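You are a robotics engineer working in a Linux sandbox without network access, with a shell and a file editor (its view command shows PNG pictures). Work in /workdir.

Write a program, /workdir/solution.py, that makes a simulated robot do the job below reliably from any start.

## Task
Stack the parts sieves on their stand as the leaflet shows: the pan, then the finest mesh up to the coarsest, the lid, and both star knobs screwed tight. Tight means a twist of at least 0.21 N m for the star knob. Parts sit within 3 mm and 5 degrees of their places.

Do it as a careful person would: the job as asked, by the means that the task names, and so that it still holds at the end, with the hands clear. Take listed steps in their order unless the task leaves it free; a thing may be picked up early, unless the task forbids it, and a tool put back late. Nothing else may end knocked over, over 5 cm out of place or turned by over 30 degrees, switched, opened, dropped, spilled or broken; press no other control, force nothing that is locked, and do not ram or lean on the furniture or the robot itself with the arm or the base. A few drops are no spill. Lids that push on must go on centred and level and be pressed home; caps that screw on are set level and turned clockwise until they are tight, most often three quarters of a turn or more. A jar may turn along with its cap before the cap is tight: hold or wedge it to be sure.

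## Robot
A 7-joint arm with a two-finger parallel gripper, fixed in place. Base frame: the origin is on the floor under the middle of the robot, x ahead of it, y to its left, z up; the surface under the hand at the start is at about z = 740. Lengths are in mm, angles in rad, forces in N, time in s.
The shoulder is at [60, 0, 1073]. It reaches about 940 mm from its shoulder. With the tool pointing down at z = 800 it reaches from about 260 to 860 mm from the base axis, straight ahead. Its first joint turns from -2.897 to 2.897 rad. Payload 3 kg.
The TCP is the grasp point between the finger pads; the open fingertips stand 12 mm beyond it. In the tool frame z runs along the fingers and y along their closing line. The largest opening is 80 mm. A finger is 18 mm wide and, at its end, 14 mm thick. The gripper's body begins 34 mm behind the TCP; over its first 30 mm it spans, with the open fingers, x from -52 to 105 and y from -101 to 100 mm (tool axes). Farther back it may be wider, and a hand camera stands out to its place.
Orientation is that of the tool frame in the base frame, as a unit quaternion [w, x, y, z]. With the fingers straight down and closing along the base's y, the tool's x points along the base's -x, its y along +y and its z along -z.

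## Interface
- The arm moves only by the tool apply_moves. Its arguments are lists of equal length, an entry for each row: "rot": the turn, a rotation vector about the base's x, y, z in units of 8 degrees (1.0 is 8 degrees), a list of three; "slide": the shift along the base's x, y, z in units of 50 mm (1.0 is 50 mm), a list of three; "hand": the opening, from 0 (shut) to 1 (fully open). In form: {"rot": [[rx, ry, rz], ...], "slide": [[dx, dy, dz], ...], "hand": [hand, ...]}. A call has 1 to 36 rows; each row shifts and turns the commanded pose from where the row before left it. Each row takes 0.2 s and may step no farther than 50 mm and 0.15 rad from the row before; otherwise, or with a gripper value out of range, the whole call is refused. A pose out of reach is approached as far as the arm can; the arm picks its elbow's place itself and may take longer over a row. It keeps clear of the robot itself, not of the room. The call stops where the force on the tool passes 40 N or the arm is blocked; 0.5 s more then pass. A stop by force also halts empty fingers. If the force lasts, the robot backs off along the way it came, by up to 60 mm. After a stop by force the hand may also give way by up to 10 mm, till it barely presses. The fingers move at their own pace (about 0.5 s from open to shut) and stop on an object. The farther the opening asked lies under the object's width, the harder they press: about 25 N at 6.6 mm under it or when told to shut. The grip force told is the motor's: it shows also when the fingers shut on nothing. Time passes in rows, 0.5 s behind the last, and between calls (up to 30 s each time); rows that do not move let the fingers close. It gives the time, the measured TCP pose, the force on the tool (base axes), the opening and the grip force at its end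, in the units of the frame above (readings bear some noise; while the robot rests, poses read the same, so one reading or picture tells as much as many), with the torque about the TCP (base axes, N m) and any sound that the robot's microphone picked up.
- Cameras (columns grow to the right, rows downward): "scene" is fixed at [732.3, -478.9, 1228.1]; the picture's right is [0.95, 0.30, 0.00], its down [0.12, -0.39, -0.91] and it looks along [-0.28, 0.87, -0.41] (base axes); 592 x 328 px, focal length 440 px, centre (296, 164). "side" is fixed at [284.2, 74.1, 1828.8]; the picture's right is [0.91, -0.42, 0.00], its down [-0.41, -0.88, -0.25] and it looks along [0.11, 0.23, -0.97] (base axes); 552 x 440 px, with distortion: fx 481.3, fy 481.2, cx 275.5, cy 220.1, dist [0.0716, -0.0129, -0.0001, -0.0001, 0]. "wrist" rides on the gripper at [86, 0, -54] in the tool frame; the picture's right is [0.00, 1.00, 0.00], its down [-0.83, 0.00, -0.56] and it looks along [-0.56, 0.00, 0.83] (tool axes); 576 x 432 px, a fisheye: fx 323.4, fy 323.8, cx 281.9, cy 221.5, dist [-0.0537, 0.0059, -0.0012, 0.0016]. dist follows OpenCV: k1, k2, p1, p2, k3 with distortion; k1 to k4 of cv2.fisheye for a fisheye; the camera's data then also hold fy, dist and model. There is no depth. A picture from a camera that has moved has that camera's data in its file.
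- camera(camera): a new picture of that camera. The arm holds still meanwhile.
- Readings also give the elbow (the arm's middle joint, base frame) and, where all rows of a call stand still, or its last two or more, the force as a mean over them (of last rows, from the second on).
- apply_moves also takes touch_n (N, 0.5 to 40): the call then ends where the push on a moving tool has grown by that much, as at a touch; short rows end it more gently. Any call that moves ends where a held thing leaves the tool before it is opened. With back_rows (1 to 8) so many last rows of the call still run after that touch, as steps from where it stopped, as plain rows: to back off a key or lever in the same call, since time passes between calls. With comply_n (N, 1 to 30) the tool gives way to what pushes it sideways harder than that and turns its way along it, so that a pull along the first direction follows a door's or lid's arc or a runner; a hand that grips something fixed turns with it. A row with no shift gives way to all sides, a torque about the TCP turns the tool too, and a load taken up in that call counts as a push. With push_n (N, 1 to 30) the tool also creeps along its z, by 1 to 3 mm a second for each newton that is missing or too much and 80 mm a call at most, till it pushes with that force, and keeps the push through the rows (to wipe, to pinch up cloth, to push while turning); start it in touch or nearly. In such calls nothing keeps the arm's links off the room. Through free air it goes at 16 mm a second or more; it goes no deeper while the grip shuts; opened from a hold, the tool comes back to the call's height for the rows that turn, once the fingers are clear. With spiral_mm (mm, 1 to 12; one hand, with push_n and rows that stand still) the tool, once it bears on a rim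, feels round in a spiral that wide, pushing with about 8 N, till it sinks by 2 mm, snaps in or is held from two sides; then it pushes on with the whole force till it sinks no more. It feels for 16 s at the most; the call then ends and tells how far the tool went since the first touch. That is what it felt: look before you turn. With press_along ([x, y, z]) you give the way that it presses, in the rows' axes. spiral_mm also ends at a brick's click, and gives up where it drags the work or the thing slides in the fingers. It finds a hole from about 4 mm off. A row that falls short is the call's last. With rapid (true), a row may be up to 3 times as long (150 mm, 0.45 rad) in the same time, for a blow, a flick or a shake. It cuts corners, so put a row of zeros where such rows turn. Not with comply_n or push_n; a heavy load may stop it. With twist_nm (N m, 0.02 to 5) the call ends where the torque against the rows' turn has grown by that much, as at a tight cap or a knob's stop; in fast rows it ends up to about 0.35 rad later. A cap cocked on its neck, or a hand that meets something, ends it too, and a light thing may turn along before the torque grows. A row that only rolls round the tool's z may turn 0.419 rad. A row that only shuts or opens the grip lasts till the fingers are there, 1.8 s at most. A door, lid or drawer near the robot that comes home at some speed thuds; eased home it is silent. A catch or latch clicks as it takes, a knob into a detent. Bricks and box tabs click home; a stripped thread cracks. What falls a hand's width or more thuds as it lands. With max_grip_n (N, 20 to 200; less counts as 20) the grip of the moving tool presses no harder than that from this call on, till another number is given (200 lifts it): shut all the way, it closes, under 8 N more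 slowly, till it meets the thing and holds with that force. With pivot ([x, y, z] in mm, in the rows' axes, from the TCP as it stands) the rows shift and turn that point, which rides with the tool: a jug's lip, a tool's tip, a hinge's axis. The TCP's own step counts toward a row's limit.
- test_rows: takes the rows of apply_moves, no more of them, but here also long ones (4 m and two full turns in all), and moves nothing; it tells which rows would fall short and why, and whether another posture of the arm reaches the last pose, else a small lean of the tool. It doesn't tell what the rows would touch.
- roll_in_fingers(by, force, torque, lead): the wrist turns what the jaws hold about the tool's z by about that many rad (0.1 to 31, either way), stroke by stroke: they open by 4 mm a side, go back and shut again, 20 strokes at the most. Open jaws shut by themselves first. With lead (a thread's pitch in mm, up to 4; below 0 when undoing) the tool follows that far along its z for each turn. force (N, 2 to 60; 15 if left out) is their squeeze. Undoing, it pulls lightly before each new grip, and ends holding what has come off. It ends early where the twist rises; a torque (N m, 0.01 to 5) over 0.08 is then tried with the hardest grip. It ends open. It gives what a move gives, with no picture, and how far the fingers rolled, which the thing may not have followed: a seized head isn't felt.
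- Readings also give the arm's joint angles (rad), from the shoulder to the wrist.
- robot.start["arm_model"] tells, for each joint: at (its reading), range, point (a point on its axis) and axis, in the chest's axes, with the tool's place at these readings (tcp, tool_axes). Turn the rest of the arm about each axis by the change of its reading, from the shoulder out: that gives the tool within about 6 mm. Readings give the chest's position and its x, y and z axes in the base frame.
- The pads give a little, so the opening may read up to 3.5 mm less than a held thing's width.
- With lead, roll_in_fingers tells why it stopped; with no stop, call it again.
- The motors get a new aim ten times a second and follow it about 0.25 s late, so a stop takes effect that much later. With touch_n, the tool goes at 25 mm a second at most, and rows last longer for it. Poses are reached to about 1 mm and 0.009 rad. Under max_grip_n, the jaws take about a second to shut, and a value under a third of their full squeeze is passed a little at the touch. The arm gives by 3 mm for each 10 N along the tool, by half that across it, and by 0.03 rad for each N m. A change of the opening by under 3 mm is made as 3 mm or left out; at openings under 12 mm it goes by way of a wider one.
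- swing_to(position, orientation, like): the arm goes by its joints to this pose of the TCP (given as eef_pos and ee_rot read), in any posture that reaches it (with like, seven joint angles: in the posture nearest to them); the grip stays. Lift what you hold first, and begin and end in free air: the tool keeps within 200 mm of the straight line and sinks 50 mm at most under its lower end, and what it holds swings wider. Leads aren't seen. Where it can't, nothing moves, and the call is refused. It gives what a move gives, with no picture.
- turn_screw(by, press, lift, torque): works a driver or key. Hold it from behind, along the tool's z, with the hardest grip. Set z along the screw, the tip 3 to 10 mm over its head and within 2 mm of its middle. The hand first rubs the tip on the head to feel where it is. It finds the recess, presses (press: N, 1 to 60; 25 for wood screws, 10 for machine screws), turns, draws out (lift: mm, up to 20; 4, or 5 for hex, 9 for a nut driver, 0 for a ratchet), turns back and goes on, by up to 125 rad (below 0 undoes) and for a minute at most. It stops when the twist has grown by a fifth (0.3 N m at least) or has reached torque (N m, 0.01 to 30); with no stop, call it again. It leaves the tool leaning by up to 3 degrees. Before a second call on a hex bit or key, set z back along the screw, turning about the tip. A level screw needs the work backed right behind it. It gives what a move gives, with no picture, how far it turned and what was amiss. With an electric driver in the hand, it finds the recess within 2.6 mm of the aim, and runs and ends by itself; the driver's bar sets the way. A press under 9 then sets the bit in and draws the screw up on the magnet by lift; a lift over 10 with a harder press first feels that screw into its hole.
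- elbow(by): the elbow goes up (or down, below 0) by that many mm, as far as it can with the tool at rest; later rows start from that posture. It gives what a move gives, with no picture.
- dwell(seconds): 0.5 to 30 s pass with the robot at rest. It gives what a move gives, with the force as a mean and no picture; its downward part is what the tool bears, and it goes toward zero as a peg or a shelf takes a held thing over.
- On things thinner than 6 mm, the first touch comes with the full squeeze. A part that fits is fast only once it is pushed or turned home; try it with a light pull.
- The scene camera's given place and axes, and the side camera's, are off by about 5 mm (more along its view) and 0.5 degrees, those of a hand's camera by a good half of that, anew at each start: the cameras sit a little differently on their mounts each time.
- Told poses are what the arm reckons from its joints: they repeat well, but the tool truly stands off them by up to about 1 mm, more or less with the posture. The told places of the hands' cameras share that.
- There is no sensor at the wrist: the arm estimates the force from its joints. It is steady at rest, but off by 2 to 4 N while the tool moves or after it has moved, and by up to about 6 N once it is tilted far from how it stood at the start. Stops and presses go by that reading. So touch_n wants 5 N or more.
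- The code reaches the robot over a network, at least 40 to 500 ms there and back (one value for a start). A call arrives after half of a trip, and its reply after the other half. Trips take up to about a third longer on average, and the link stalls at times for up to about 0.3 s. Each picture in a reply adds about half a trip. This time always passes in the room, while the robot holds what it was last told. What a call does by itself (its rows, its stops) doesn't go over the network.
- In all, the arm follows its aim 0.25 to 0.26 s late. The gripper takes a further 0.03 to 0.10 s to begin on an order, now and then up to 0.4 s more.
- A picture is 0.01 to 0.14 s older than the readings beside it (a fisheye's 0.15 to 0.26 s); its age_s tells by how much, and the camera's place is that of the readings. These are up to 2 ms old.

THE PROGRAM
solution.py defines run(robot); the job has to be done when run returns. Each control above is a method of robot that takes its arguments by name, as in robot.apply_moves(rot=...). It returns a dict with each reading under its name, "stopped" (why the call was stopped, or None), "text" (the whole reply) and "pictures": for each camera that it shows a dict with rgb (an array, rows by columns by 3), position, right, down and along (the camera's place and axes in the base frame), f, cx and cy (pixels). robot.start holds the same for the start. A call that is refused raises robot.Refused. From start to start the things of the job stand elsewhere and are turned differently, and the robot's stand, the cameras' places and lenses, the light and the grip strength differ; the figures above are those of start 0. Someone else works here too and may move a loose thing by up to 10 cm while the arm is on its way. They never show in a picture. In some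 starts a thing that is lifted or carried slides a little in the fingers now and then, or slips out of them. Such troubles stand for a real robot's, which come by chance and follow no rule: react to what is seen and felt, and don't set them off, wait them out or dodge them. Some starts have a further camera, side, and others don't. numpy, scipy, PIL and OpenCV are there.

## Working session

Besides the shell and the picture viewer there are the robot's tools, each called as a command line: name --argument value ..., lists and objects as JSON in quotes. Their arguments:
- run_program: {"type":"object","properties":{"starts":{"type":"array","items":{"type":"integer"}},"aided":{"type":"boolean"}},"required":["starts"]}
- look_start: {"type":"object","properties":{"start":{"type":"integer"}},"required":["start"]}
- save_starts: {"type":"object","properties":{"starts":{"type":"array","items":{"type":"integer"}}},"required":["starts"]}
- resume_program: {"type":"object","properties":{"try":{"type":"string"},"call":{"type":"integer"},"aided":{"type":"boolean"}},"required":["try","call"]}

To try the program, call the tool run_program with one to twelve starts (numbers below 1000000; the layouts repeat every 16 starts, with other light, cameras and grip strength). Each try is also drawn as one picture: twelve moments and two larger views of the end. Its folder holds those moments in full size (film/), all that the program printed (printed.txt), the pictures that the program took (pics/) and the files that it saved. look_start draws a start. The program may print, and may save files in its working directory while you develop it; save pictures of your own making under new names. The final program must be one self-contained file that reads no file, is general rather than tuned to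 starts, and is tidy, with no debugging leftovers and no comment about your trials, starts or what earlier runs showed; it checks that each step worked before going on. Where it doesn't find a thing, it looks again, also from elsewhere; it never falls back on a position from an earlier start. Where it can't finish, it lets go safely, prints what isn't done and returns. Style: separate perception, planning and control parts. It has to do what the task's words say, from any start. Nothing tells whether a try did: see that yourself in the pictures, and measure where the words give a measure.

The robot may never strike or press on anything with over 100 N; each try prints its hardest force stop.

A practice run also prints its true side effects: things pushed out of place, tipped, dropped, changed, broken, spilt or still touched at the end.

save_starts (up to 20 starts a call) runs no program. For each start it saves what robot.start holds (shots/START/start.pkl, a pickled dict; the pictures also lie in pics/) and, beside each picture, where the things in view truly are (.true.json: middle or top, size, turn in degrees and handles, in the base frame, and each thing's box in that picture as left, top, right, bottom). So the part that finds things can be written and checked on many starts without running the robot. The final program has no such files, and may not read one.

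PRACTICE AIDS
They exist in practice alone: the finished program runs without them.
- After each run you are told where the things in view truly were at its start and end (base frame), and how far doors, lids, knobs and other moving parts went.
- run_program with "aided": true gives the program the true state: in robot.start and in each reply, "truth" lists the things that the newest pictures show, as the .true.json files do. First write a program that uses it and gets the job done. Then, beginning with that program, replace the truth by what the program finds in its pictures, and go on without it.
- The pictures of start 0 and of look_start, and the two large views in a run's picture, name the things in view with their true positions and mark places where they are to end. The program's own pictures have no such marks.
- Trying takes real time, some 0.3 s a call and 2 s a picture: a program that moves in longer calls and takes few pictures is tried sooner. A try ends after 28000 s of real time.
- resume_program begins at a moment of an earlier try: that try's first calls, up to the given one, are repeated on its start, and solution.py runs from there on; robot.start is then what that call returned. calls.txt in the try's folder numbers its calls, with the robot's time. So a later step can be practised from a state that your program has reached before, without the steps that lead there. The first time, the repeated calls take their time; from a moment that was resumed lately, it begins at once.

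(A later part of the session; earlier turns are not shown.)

View /workdir/tmp/scene_0.png

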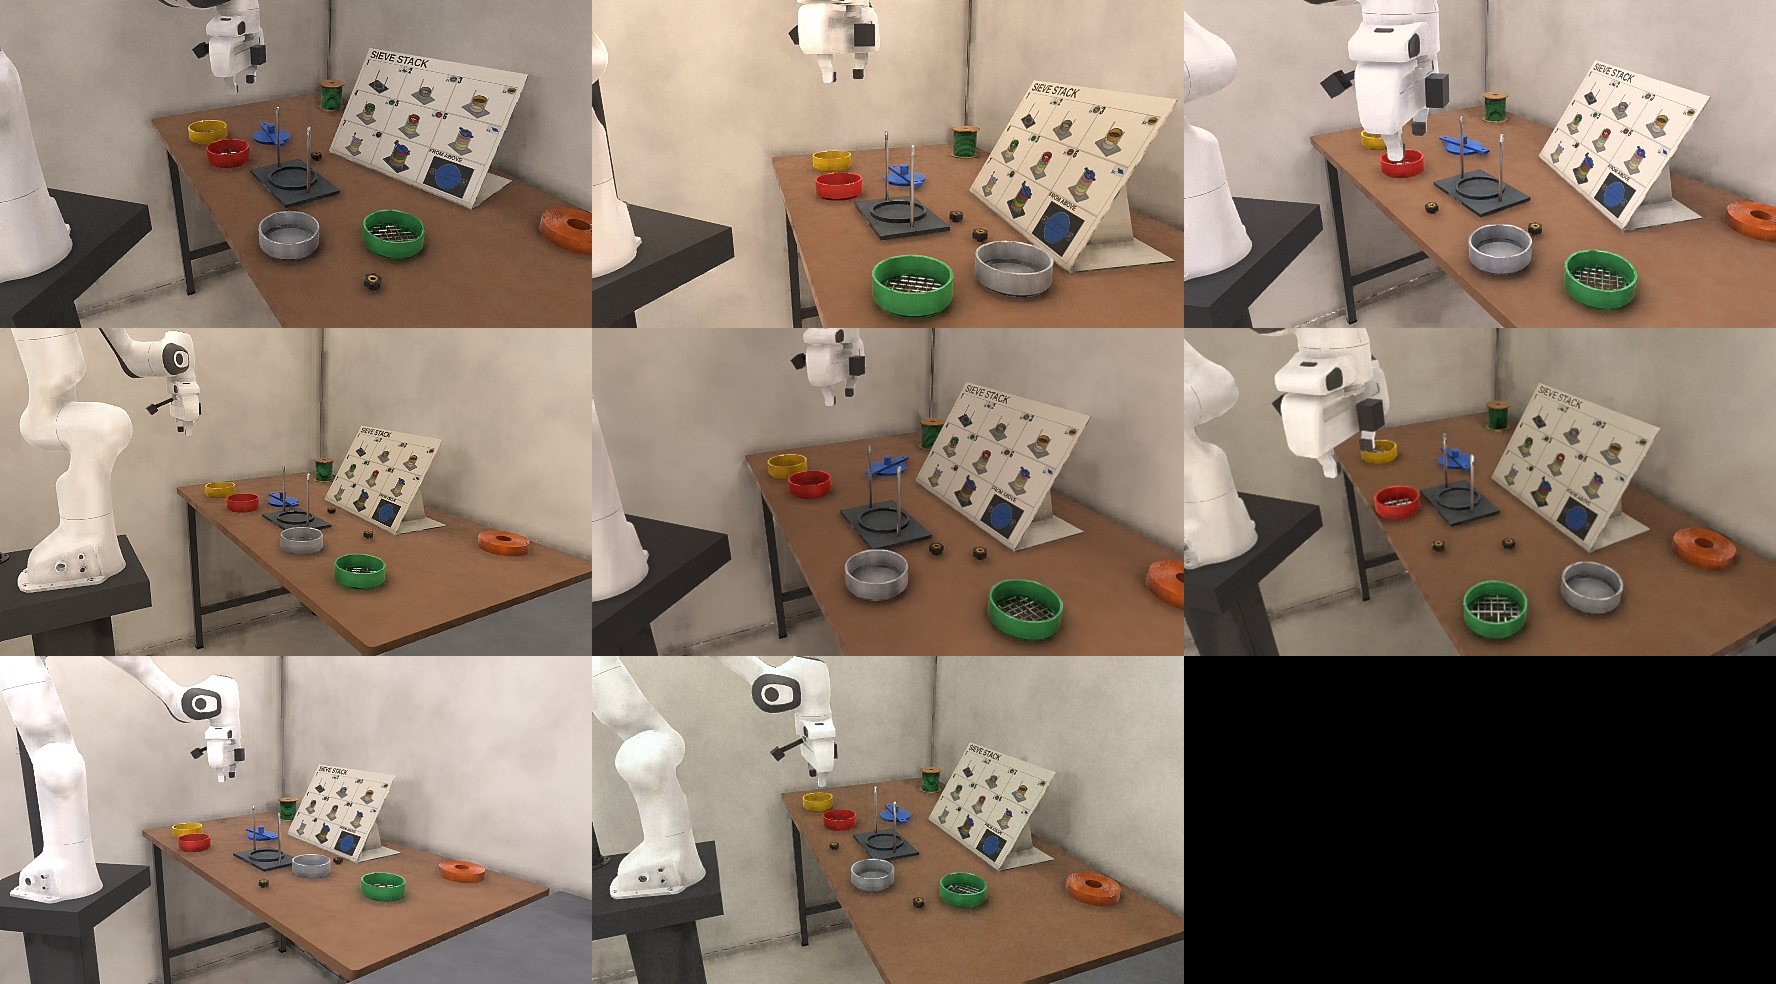

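View /workdir/tmp/scene_1.png

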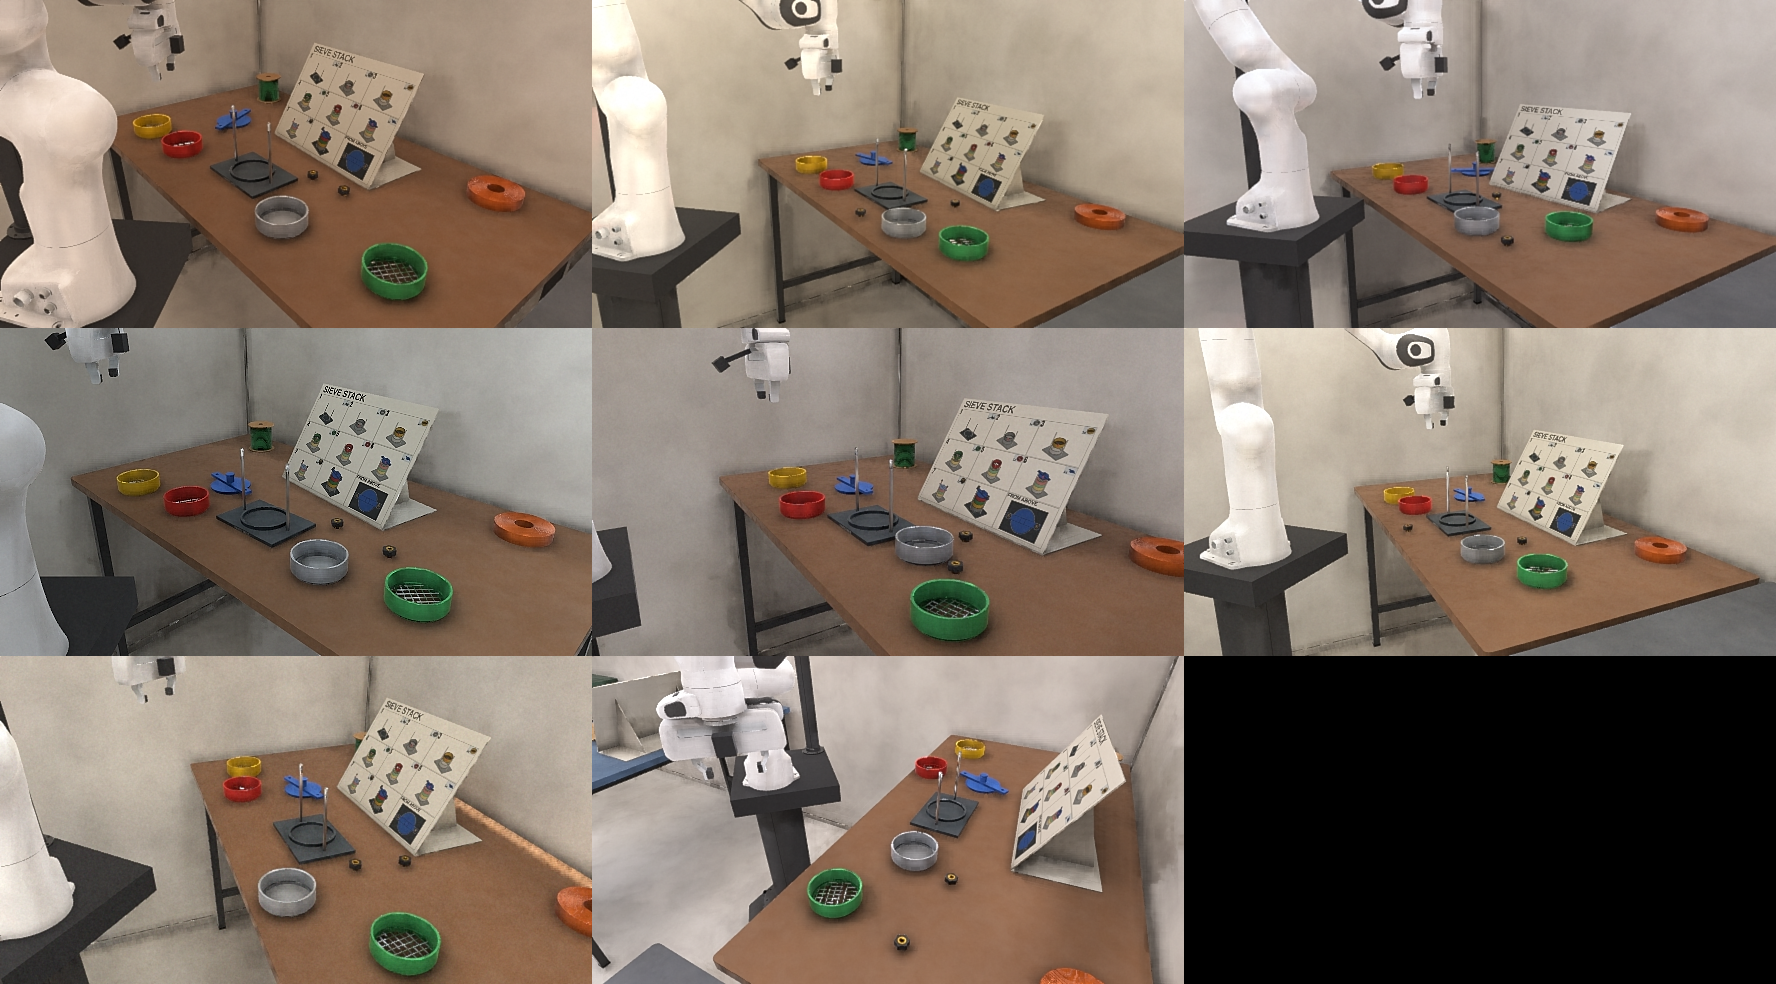

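View /workdir/tmp/wrist_0.png

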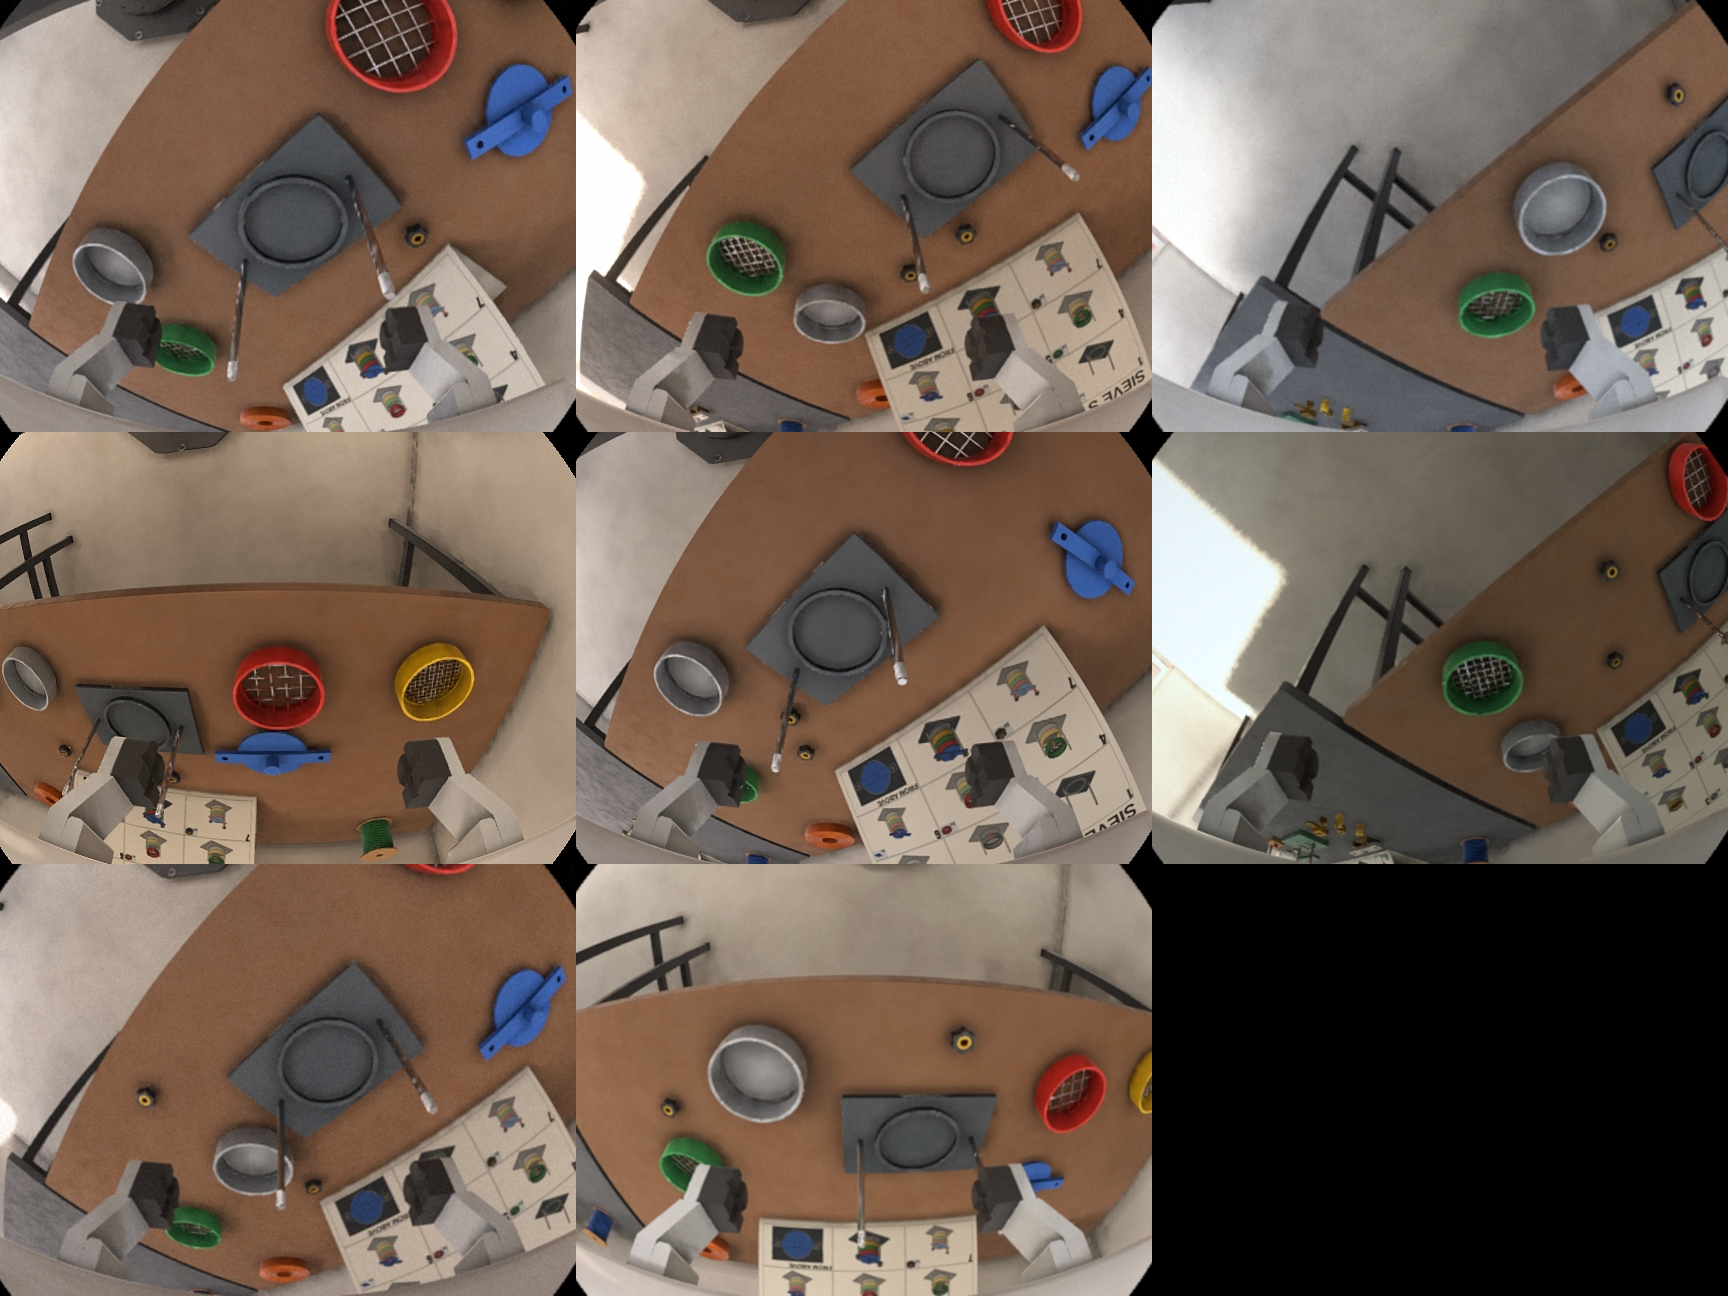

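View /workdir/tmp/wrist_1.png

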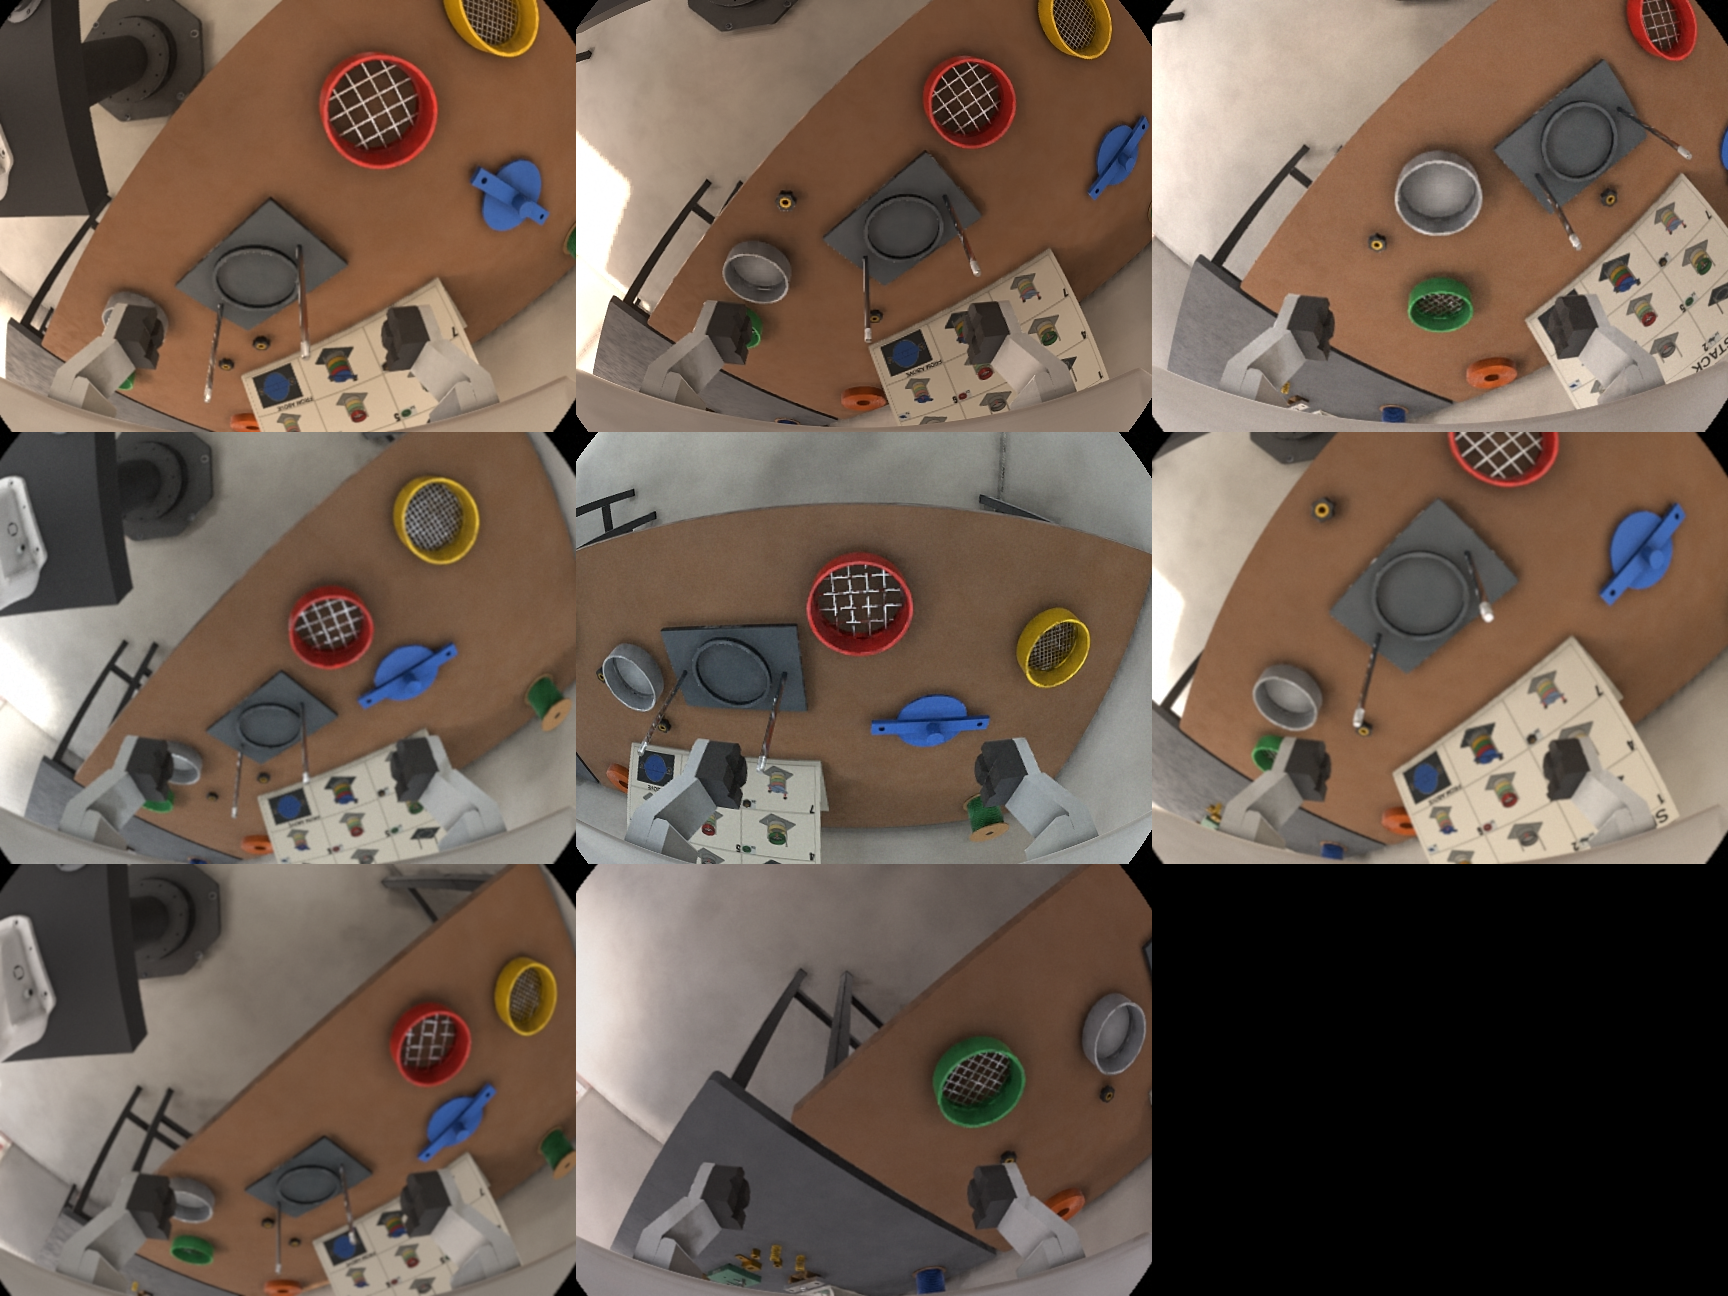

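View /workdir/tmp/side_0.png

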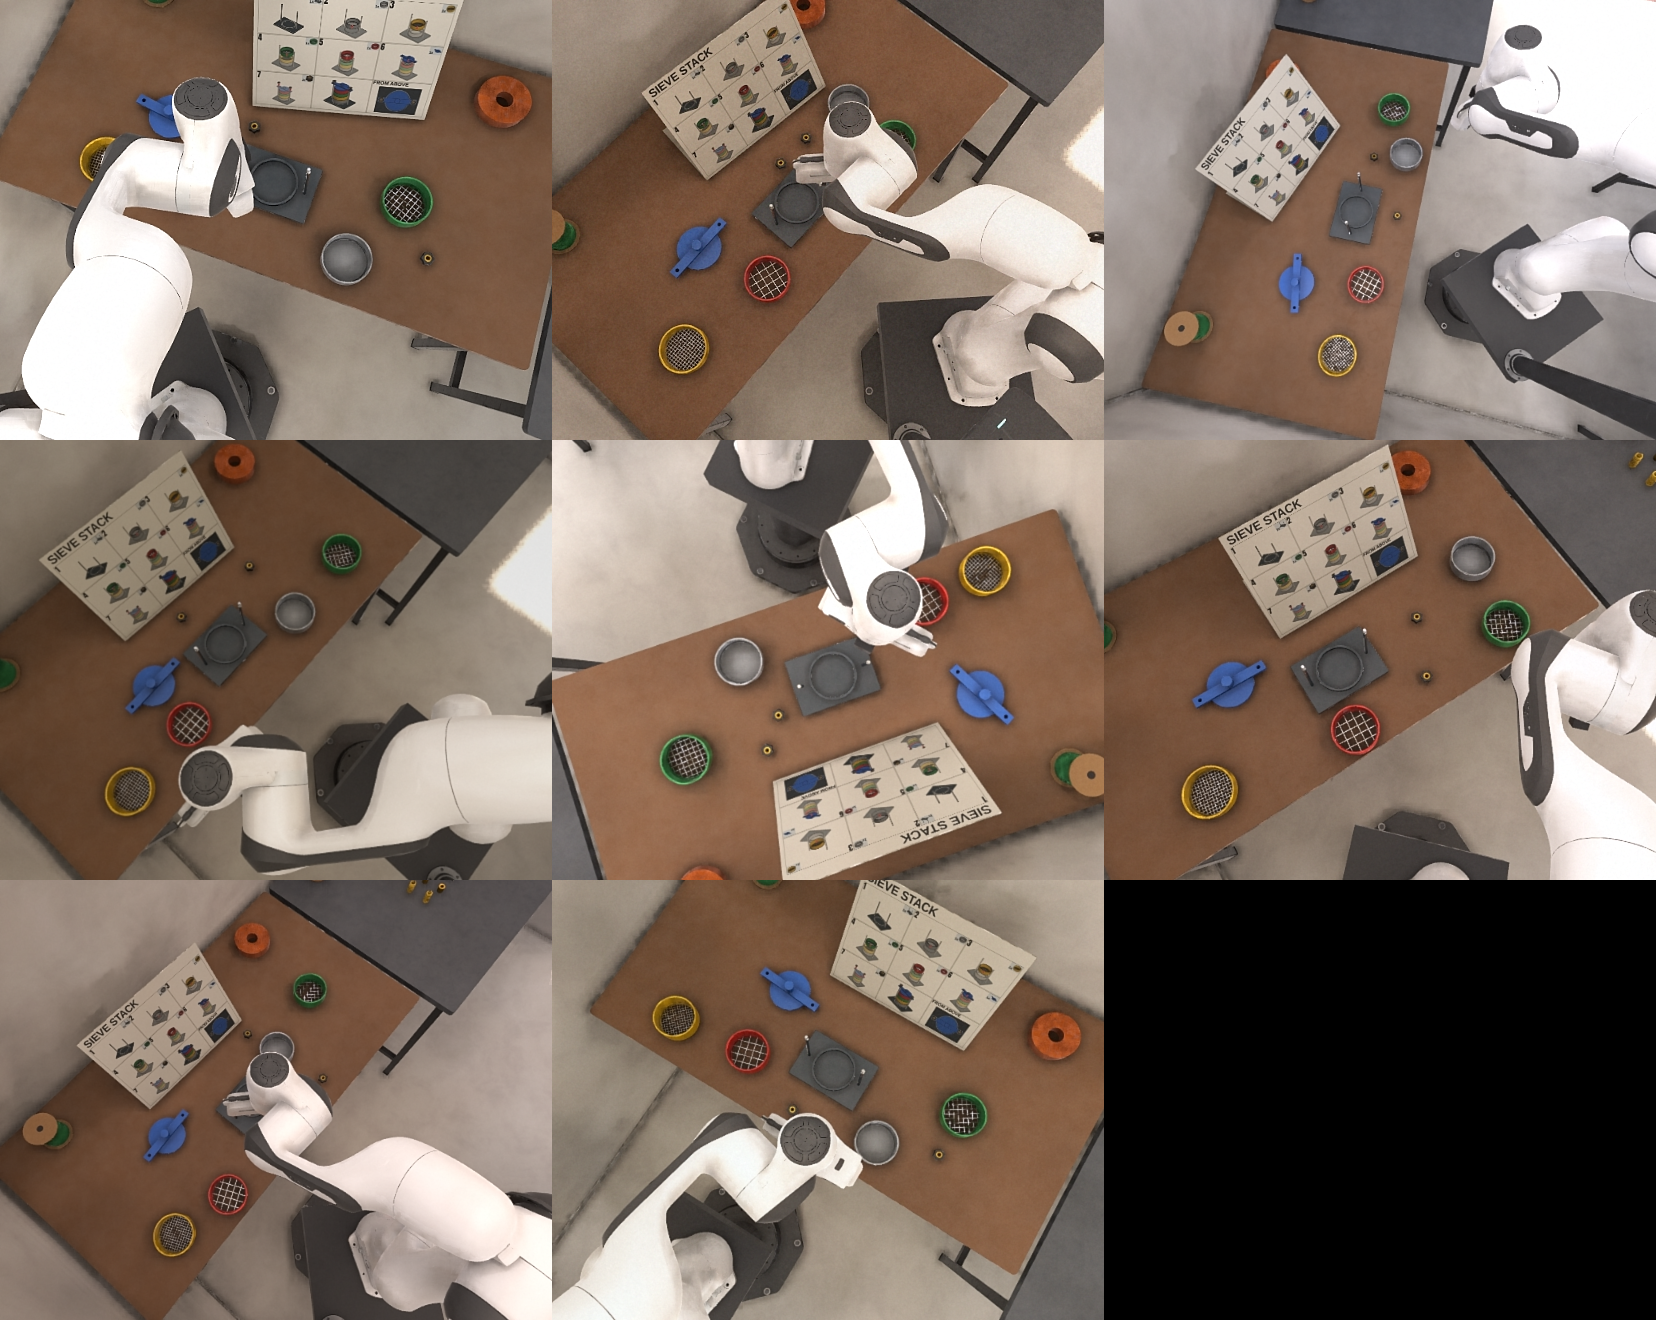

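```bash
cd /workdir; mkdir -p dev; cat > dev/base.py <<'EOF'
import numpy as np, json, pickle
from scipy.spatial.transform import Rotation as Rot
R0=np.diag([-1.,1,-1])
def Rz(a): return Rot.from_rotvec([0,0,a]).as_matrix()
def down(yaw,pitch=0.): return Rz(yaw)@Rot.from_rotvec([0,-pitch,0]).as_matrix()@R0
def quatR(q): return Rot.from_quat([q[1],q[2],q[3],q[0]]).as_matrix()
class A:
    def __init__(s,robot):
        s.r=robot; s.last=robot.start; s.hand=1.0; s.shots=[]
    @property
    def p(s): return np.array(s.last['eef_pos'],float)
    @property
    def R(s): return quatR(s.last['ee_rot'])
    def go(s,p=None,R=None,hand=None,step=40,turn=0.14,show=True,**kw):
        p=s.p if p is None else np.array(p,float); R=s.R if R is None else R
        if hand is not None: s.hand=hand
        d=p-s.p; w=Rot.from_matrix(R@s.R.T).as_rotvec()
        n=max(1,int(np.ceil(max(np.linalg.norm(d)/step,np.linalg.norm(w)/turn))))
        left=n
        while left:
            k=min(left,36); left-=k
            s.last=s.r.apply_moves(rot=[list(w/n/np.radians(8))]*k,slide=[list(d/n/50)]*k,hand=[s.hand]*k,**kw)
            if s.last['stopped']: break
        if show: s.say('go %s'%np.round(p,1))
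        return s.last
    def say(s,t):
        l=s.last
        print(t,'->',l['eef_pos'],l['ee_rot'],'F',l['ft_force'],'M',l['moment'],'gap',l['finger_gap'],l['grasp_force'],'t',l['clock'],'stop',l['stopped'],list(l.get('pictures',{})))
    def shot(s,cam='wrist'):
        r=s.r.camera(camera=cam); s.shots.append((cam,r)); return r['pictures'][cam]
    def cam_at(s,target,dist,yaw,pitch=0.):
        R=down(yaw,pitch); along=R@np.array([-0.5625,0,0.8268])
        c=np.array(target,float)-dist*along
        return c-R@np.array([86,0,-54.]),R
    def save(s): pickle.dump(s.shots,open('shots.pkl','wb'))
EOF
cat > dev/ex1.py <<'EOF'
def run(robot):
    a=A(robot)
    print(robot.start['truth'])
    r=a.go([326,390,1080]); print(r['text']); print(r.keys())
    # leaflet
    p,R=a.cam_at([690,570,870],330,np.radians(60),np.radians(15)); print(p)
    a.go(p,R); a.shot()
    p,R=a.cam_at([680,550,830],230,np.radians(60),np.radians(15)); print(p)
    a.go(p,R); a.shot()
    a.go([400,370,1050],down(np.radians(45)))
    a.go([435,407,950],down(np.radians(45))); a.shot(); a.shot('scene')
    a.go([490,352,930],down(np.radians(45))); a.shot(); a.shot('scene')
    a.go([490,352,1000])
    a.go([671,96,1000],down(np.radians(10)))
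    a.go([671,96,790]); a.shot(); a.shot('scene')
    a.go([671,96,900])
    a.go([688,231,830]); a.shot()
    a.go([504,171,830]); a.shot()
    a.go([504,171,1000])
    a.go([284,665,1000],down(np.radians(37)))
    a.go([284,665,830]); a.shot()
    a.go([284,665,1000])
    a.go([600,-150,1100],down(np.radians(0))); a.shot('scene')
    a.go([600,-150,1100],down(np.radians(90))); a.shot('scene')
    a.go([600,-150,1100],down(np.radians(45))); a.shot('scene')
    a.save()
EOF
cat dev/base.py dev/ex1.py > solution.py
```

```text
(no output)
```

run_program --starts '[0]' --aided true

```text
start 0: the program ran to its end; ended at 42 s after 33 calls; force stops 0; side effects: none; picture: runs/002_start0/film.png
truly, at the start (base frame, mm): grey catch pan middle [504.0, 171.0, 759.0], turned -83.0 degrees; yellow fine sieve middle [103.0, 611.0, 759.0], turned -41.0 degrees; green medium sieve middle [688.0, 231.0, 759.0], turned 24.0 degrees; red coarse sieve middle [228.0, 487.0, 759.0], turned 122.0 degrees; blue sieve lid middle [284.0, 665.0, 761.0], turned -53.0 degrees; star knob middle [453.0, 554.0, 749.0], turned 59.0 degrees; star knob middle [671.0, 96.0, 749.0], turned 30.0 degrees; sieve stand middle [435.0, 407.0, 825.0], turned -45.0 degrees; leaflet middle [703.0, 588.0, 873.0], turned -30.0 degrees
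truly, at the end (base frame, mm): grey catch pan middle [504.0, 171.0, 759.0], turned -83.0 degrees; yellow fine sieve middle [103.0, 611.0, 759.0], turned -41.0 degrees; green medium sieve middle [688.0, 231.0, 759.0], turned 24.0 degrees; red coarse sieve middle [228.0, 487.0, 759.0], turned 122.0 degrees; blue sieve lid middle [284.0, 665.0, 761.0], turned -53.0 degrees; star knob middle [453.0, 554.0, 749.0], turned 59.0 degrees; star knob middle [671.0, 96.0, 749.0], turned 30.0 degrees
-0.493, 0.861, 0.063] F [0.4, 0.3, 1.2] M [0.07, -0.15, 0.08] gap 80.0 0.1 t 5.0 stop None []
go [ 400.  370. 1050.] -> [400.2, 369.3, 1049.8] [0.002, -0.385, 0.923, 0.003] F [1.9, 0.1, -0.1] M [0.04, 0.02, 0.04] gap 80.0 0.0 t 7.3 stop None []
go [435. 407. 950.] -> [435.2, 407.7, 949.6] [-0.004, -0.382, 0.924, -0.004] F [-0.4, -0.6, 0.2] M [-0.02, -0.2, 0.05] gap 80.0 0.0 t 8.5 stop None []
go [490. 352. 930.] -> [490.3, 352.1, 930.5] [0.001, -0.383, 0.924, 0.001] F [-0.2, -0.5, 1.7] M [0.07, -0.12, 0.03] gap 80.0 0.1 t 9.9 stop None []
go [ 490.  352. 1000.] -> [489.3, 351.8, 1000.5] [0.003, -0.382, 0.924, 0.0] F [0.0, -0.2, 0.3] M [0.04, -0.09, -0.02] gap 80.0 0.0 t 11.2 stop None []
go [ 671.   96. 1000.] -> [671.3, 96.8, 999.2] [0.0, -0.089, 0.996, 0.004] F [0.1, -0.4, -0.2] M [-0.08, -0.09, 0.0] gap 80.0 0.0 t 14.2 stop None []
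go [671.  96. 790.] -> [671.1, 95.3, 790.3] [0.0, -0.089, 0.996, 0.004] F [0.4, -0.1, 0.9] M [0.04, 0.05, -0.01] gap 80.0 0.0 t 16.7 stop None []
go [671.  96. 900.] -> [671.3, 96.1, 899.8] [0.001, -0.089, 0.996, 0.003] F [-1.1, 0.2, -0.7] M [0.0, -0.23, 0.0] gap 80.0 0.1 t 18.2 stop None []
go [688. 231. 830.] -> [688.5, 231.2, 830.4] [0.001, -0.087, 0.996, 0.002] F [-0.3, -0.8, -0.8] M [0.1, -0.08, -0.01] gap 80.0 0.1 t 19.6 stop None []
go [504. 171. 830.] -> [503.3, 170.5, 829.6] [0.002, -0.088, 0.996, 0.003] F [1.1, -0.5, -0.7] M [0.04, 0.05, -0.04] gap 80.0 0.1 t 21.5 stop None []
go [ 504.  171. 1000.] -> [503.5, 170.5, 1000.6] [0.002, -0.088, 0.996, 0.003] F [-0.9, 0.4, -0.1] M [-0.01, -0.18, -0.06] gap 80.0 0.0 t 23.2 stop None []
go [ 284.  665. 1000.] -> [285.1, 664.5, 1000.4] [-0.003, -0.315, 0.949, 0.0] F [-0.2, -0.7, -1.4] M [0.09, -0.06, 0.07] gap 80.0 0.0 t 27.3 stop None []
go [284. 665. 830.] -> [283.9, 665.1, 829.7] [-0.003, -0.315, 0.949, 0.0] F [0.4, 1.9, -0.7] M [-0.26, 0.0, 0.17] gap 80.0 0.0 t 29.1 stop None []
go [ 284.  665. 1000.] -> [283.6, 666.0, 999.5] [-0.003, -0.315, 0.949, 0.0] F [-0.4, -0.7, 0.8] M [0.12, -0.06, 0.07] gap 80.0 0.2 t 31.6 stop None []
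go [ 600. -150. 1100.] -> [600.5, -151.3, 1100.5] [0.0, 0.0, 1.0, -0.003] F [0.7, 0.8, 1.0] M [-0.07, 0.04, 0.03] gap 80.0 0.1 t 36.9 stop None []
go [ 600. -150. 1100.] -> [600.7, -149.5, 1101.0] [0.0, 0.709, -0.705, 0.0] F [-1.2, -0.7, 0.4] M [0.12, -0.18, -0.06] gap 80.0 0.1 t 40.0 stop None []
go [ 600. -150. 1100.] -> [600.0, -149.6, 1100.2] [0.0, -0.378, 0.926, 0.001] F [0.5, -1.1, 0.7] M [0.2, -0.03, 0.07] gap 80.0 0.0 t 41.9 stop None []
```

```bash
cd /workdir; ls -R runs/002_start0 | head -80; head -c 4500 runs/002_start0/printed.txt | tail -c 2200; cat runs/002_start0/calls.txt | head -20
```

```text
runs/002_start0:
calls.txt
film
film.png
pics
printed.txt
shots.pkl
solution.py

runs/002_start0/film:
00_0s.png
01_5s.png
02_9s.png
03_10s.png
04_17s.png
05_17s.png
06_29s.png
07_37s.png
08_37s.png
09_40s.png
10_42s.png
11_42s.png

runs/002_start0/pics:
000_scene.json
000_scene.png
000_side.json
000_side.png
000_wrist.json
000_wrist.png
003_wrist.json
003_wrist.png
005_wrist.json
005_wrist.png
009_wrist.json
009_wrist.png
010_scene.json
010_scene.png
012_wrist.json
012_wrist.png
013_scene.json
013_scene.png
018_wrist.json
018_wrist.png
019_scene.json
019_scene.png
022_wrist.json
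022_wrist.png
024_wrist.json
024_wrist.png
030_wrist.json
030_wrist.png
034_scene.json
034_scene.png
036_scene.json
036_scene.png
038_scene.json
038_scene.png
.43056541 483.19577968 950.29804813]
go [641.4 483.2 950.3] -> [641.1, 483.7, 949.6] [0.111, -0.493, 0.861, 0.063] F [0.4, 0.3, 1.2] M [0.07, -0.15, 0.08] gap 80.0 0.1 t 5.0 stop None []
go [ 400.  370. 1050.] -> [400.2, 369.3, 1049.8] [0.002, -0.385, 0.923, 0.003] F [1.9, 0.1, -0.1] M [0.04, 0.02, 0.04] gap 80.0 0.0 t 7.3 stop None []
go [435. 407. 950.] -> [435.2, 407.7, 949.6] [-0.004, -0.382, 0.924, -0.004] F [-0.4, -0.6, 0.2] M [-0.02, -0.2, 0.05] gap 80.0 0.0 t 8.5 stop None []
go [490. 352. 930.] -> [490.3, 352.1, 930.5] [0.001, -0.383, 0.924, 0.001] F [-0.2, -0.5, 1.7] M [0.07, -0.12, 0.03] gap 80.0 0.1 t 9.9 stop None []
go [ 490.  352. 1000.] -> [489.3, 351.8, 1000.5] [0.003, -0.382, 0.924, 0.0] F [0.0, -0.2, 0.3] M [0.04, -0.09, -0.02] gap 80.0 0.0 t 11.2 stop None []
go [ 671.   96. 1000.] -> [671.3, 96.8, 999.2] [0.0, -0.089, 0.996, 0.004] F [0.1, -0.4, -0.2] M [-0.08, -0.09, 0.0] gap 80.0 0.0 t 14.2 stop None []
go [671.  96. 790.] -> [671.1, 95.3, 790.3] [0.0, -0.089, 0.996, 0.004] F [0.4, -0.1, 0.9] M [0.04, 0.05, -0.01] gap 80.0 0.0 t 16.7 stop None []
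go [671.  96. 900.] -> [671.3, 96.1, 899.8] [0.001, -0.089, 0.996, 0.003] F [-1.1, 0.2, -0.7] M [0.0, -0.23, 0.0] gap 80.0 0.1 t 18.2 stop None []
go [688. 231. 830.] -> [688.5, 231.2, 830.4] [0.001, -0.087, 0.996, 0.002] F [-0.3, -0.8, -0.8] M [0.1, -0.08, -0.01] gap 80.0 0.1 t 19.6 stop None []
go [504. 171. 830.] -> [503.3, 170.5, 829.6] [0.002, -0.088, 0.996, 0.003] F [1.1, -0.5, -0.7] M [0.04, 0.05, -0.04] gap 80.0 0.1 t 21.5 stop None []
go [ 504.  171. 1000.] -> [503.5, 170.5, 1000.6] [0.002, -0.088, 0.996, 0.003] F [-0.9, 0.4, -0.1] M [-0.01, -0.18, -0.06] gap 80.0 0.0 t 23.2 stop None []
go [ 284.  665. 1000.] -> [285.1, 664.5, 1000.4] [-0.003, -0.315, 0.949, 0.0] F [-0.2, -0.7, -1.4] M [0.09, -0.06, 0.07] gap 80.0 0.0 t 27.3 stop None []
go [284. 665. 830.] -> [283.9, 665.1, 829.7] [-0.003, -0.315, 0.949, 0.0] F [0.4, 1.9, -0.7] M [-0.26, 0.0, 0.17] gap 80.0 0.0 t 29.1 stop None []
go [ 284.  665. 1000.] -> [283.6, 666.0, 999.5] [-0.003, -0.315, 0.949, 0.0] F [-0.4, -0.7, 0.8] M [0.12, -0.06, 0.07] gap 80.0 0.2 t 31.6 stop None []
go [ 600. -150. 1100.] -> [600.5, -151.3, 1100.5] [0.0, 01 1.2 s apply_moves
2 3.4 s apply_moves
3 3.5 s camera
4 5.0 s apply_moves
5 5.0 s camera
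6 7.3 s apply_moves
7 8.5 s apply_moves
8 8.6 s camera
9 8.7 s camera
10 9.9 s apply_moves
11 10.0 s camera
12 10.2 s camera
13 11.2 s apply_moves
14 14.2 s apply_moves
15 16.7 s apply_moves
16 16.8 s camera
17 16.9 s camera
18 18.2 s apply_moves
19 19.6 s apply_moves
20 19.7 s camera
```

View /workdir/runs/002_start0/film.png

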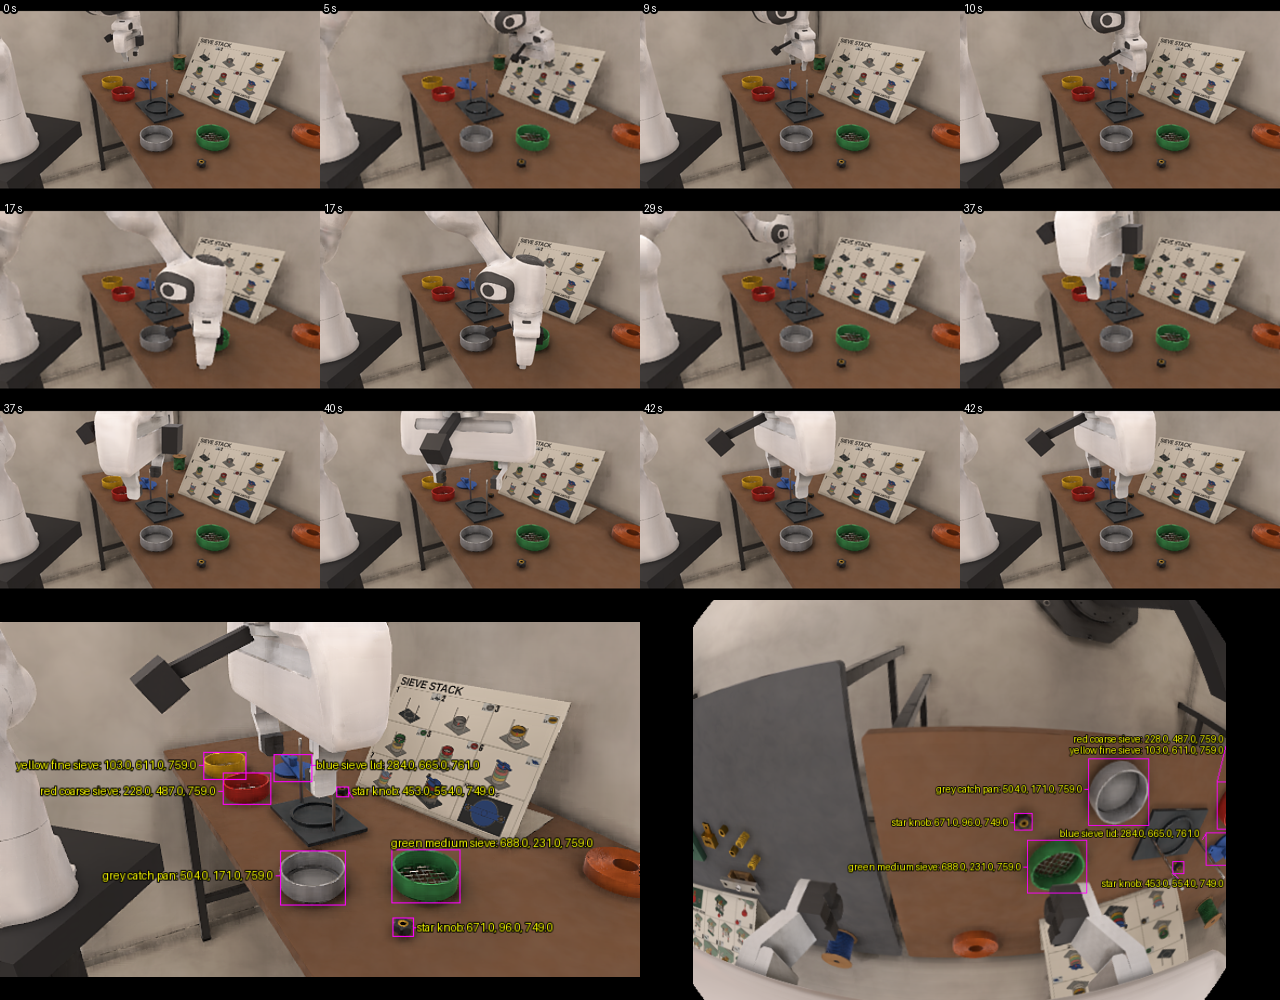

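```bash
cd /workdir; cat > dev/mos.py <<'EOF'
import sys, cv2, numpy as np
def mosaic(files,out,cols=2,scale=1.0,rot=False):
    ims=[cv2.imread(f) if isinstance(f,str) else f for f in files]
    if rot: ims=[i[::-1,::-1] for i in ims]
    ims=[cv2.resize(i,None,fx=scale,fy=scale,interpolation=cv2.INTER_CUBIC if scale>1 else cv2.INTER_AREA) for i in ims]
    H=max(i.shape[0] for i in ims);W=max(i.shape[1] for i in ims)
    ims=[cv2.copyMakeBorder(i,0,H-i.shape[0],0,W-i.shape[1],cv2.BORDER_CONSTANT) for i in ims]
    while len(ims)%cols: ims.append(np.zeros_like(ims[0]))
    cv2.imwrite(out,np.vstack([np.hstack(ims[r:r+cols]) for r in range(0,len(ims),cols)]))
if __name__=='__main__':
    mosaic(sys.argv[4:],sys.argv[1],int(sys.argv[2]),float(sys.argv[3]))
EOF
P=runs/002_start0/pics
python3 -c "
import sys; sys.path.insert(0,'dev')
from mos import *
mosaic(['$P/003_wrist.png','$P/005_wrist.png'],'tmp/a.png',2,1.6,True)
mosaic(['$P/%03d_wrist.png'%i for i in (9,12,18,22,24,30)],'tmp/b.png',3,1.1)
"; python3 - <<'EOF'
import pickle
s=pickle.load(open('/workdir/runs/002_start0/shots.pkl','rb'))
print(s[0][1].keys()); print(s[0][1]['text'])
EOF
```

```text
dict_keys(['stopped', 'text', 'taken', 'truth', 'pictures'])
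taken
```

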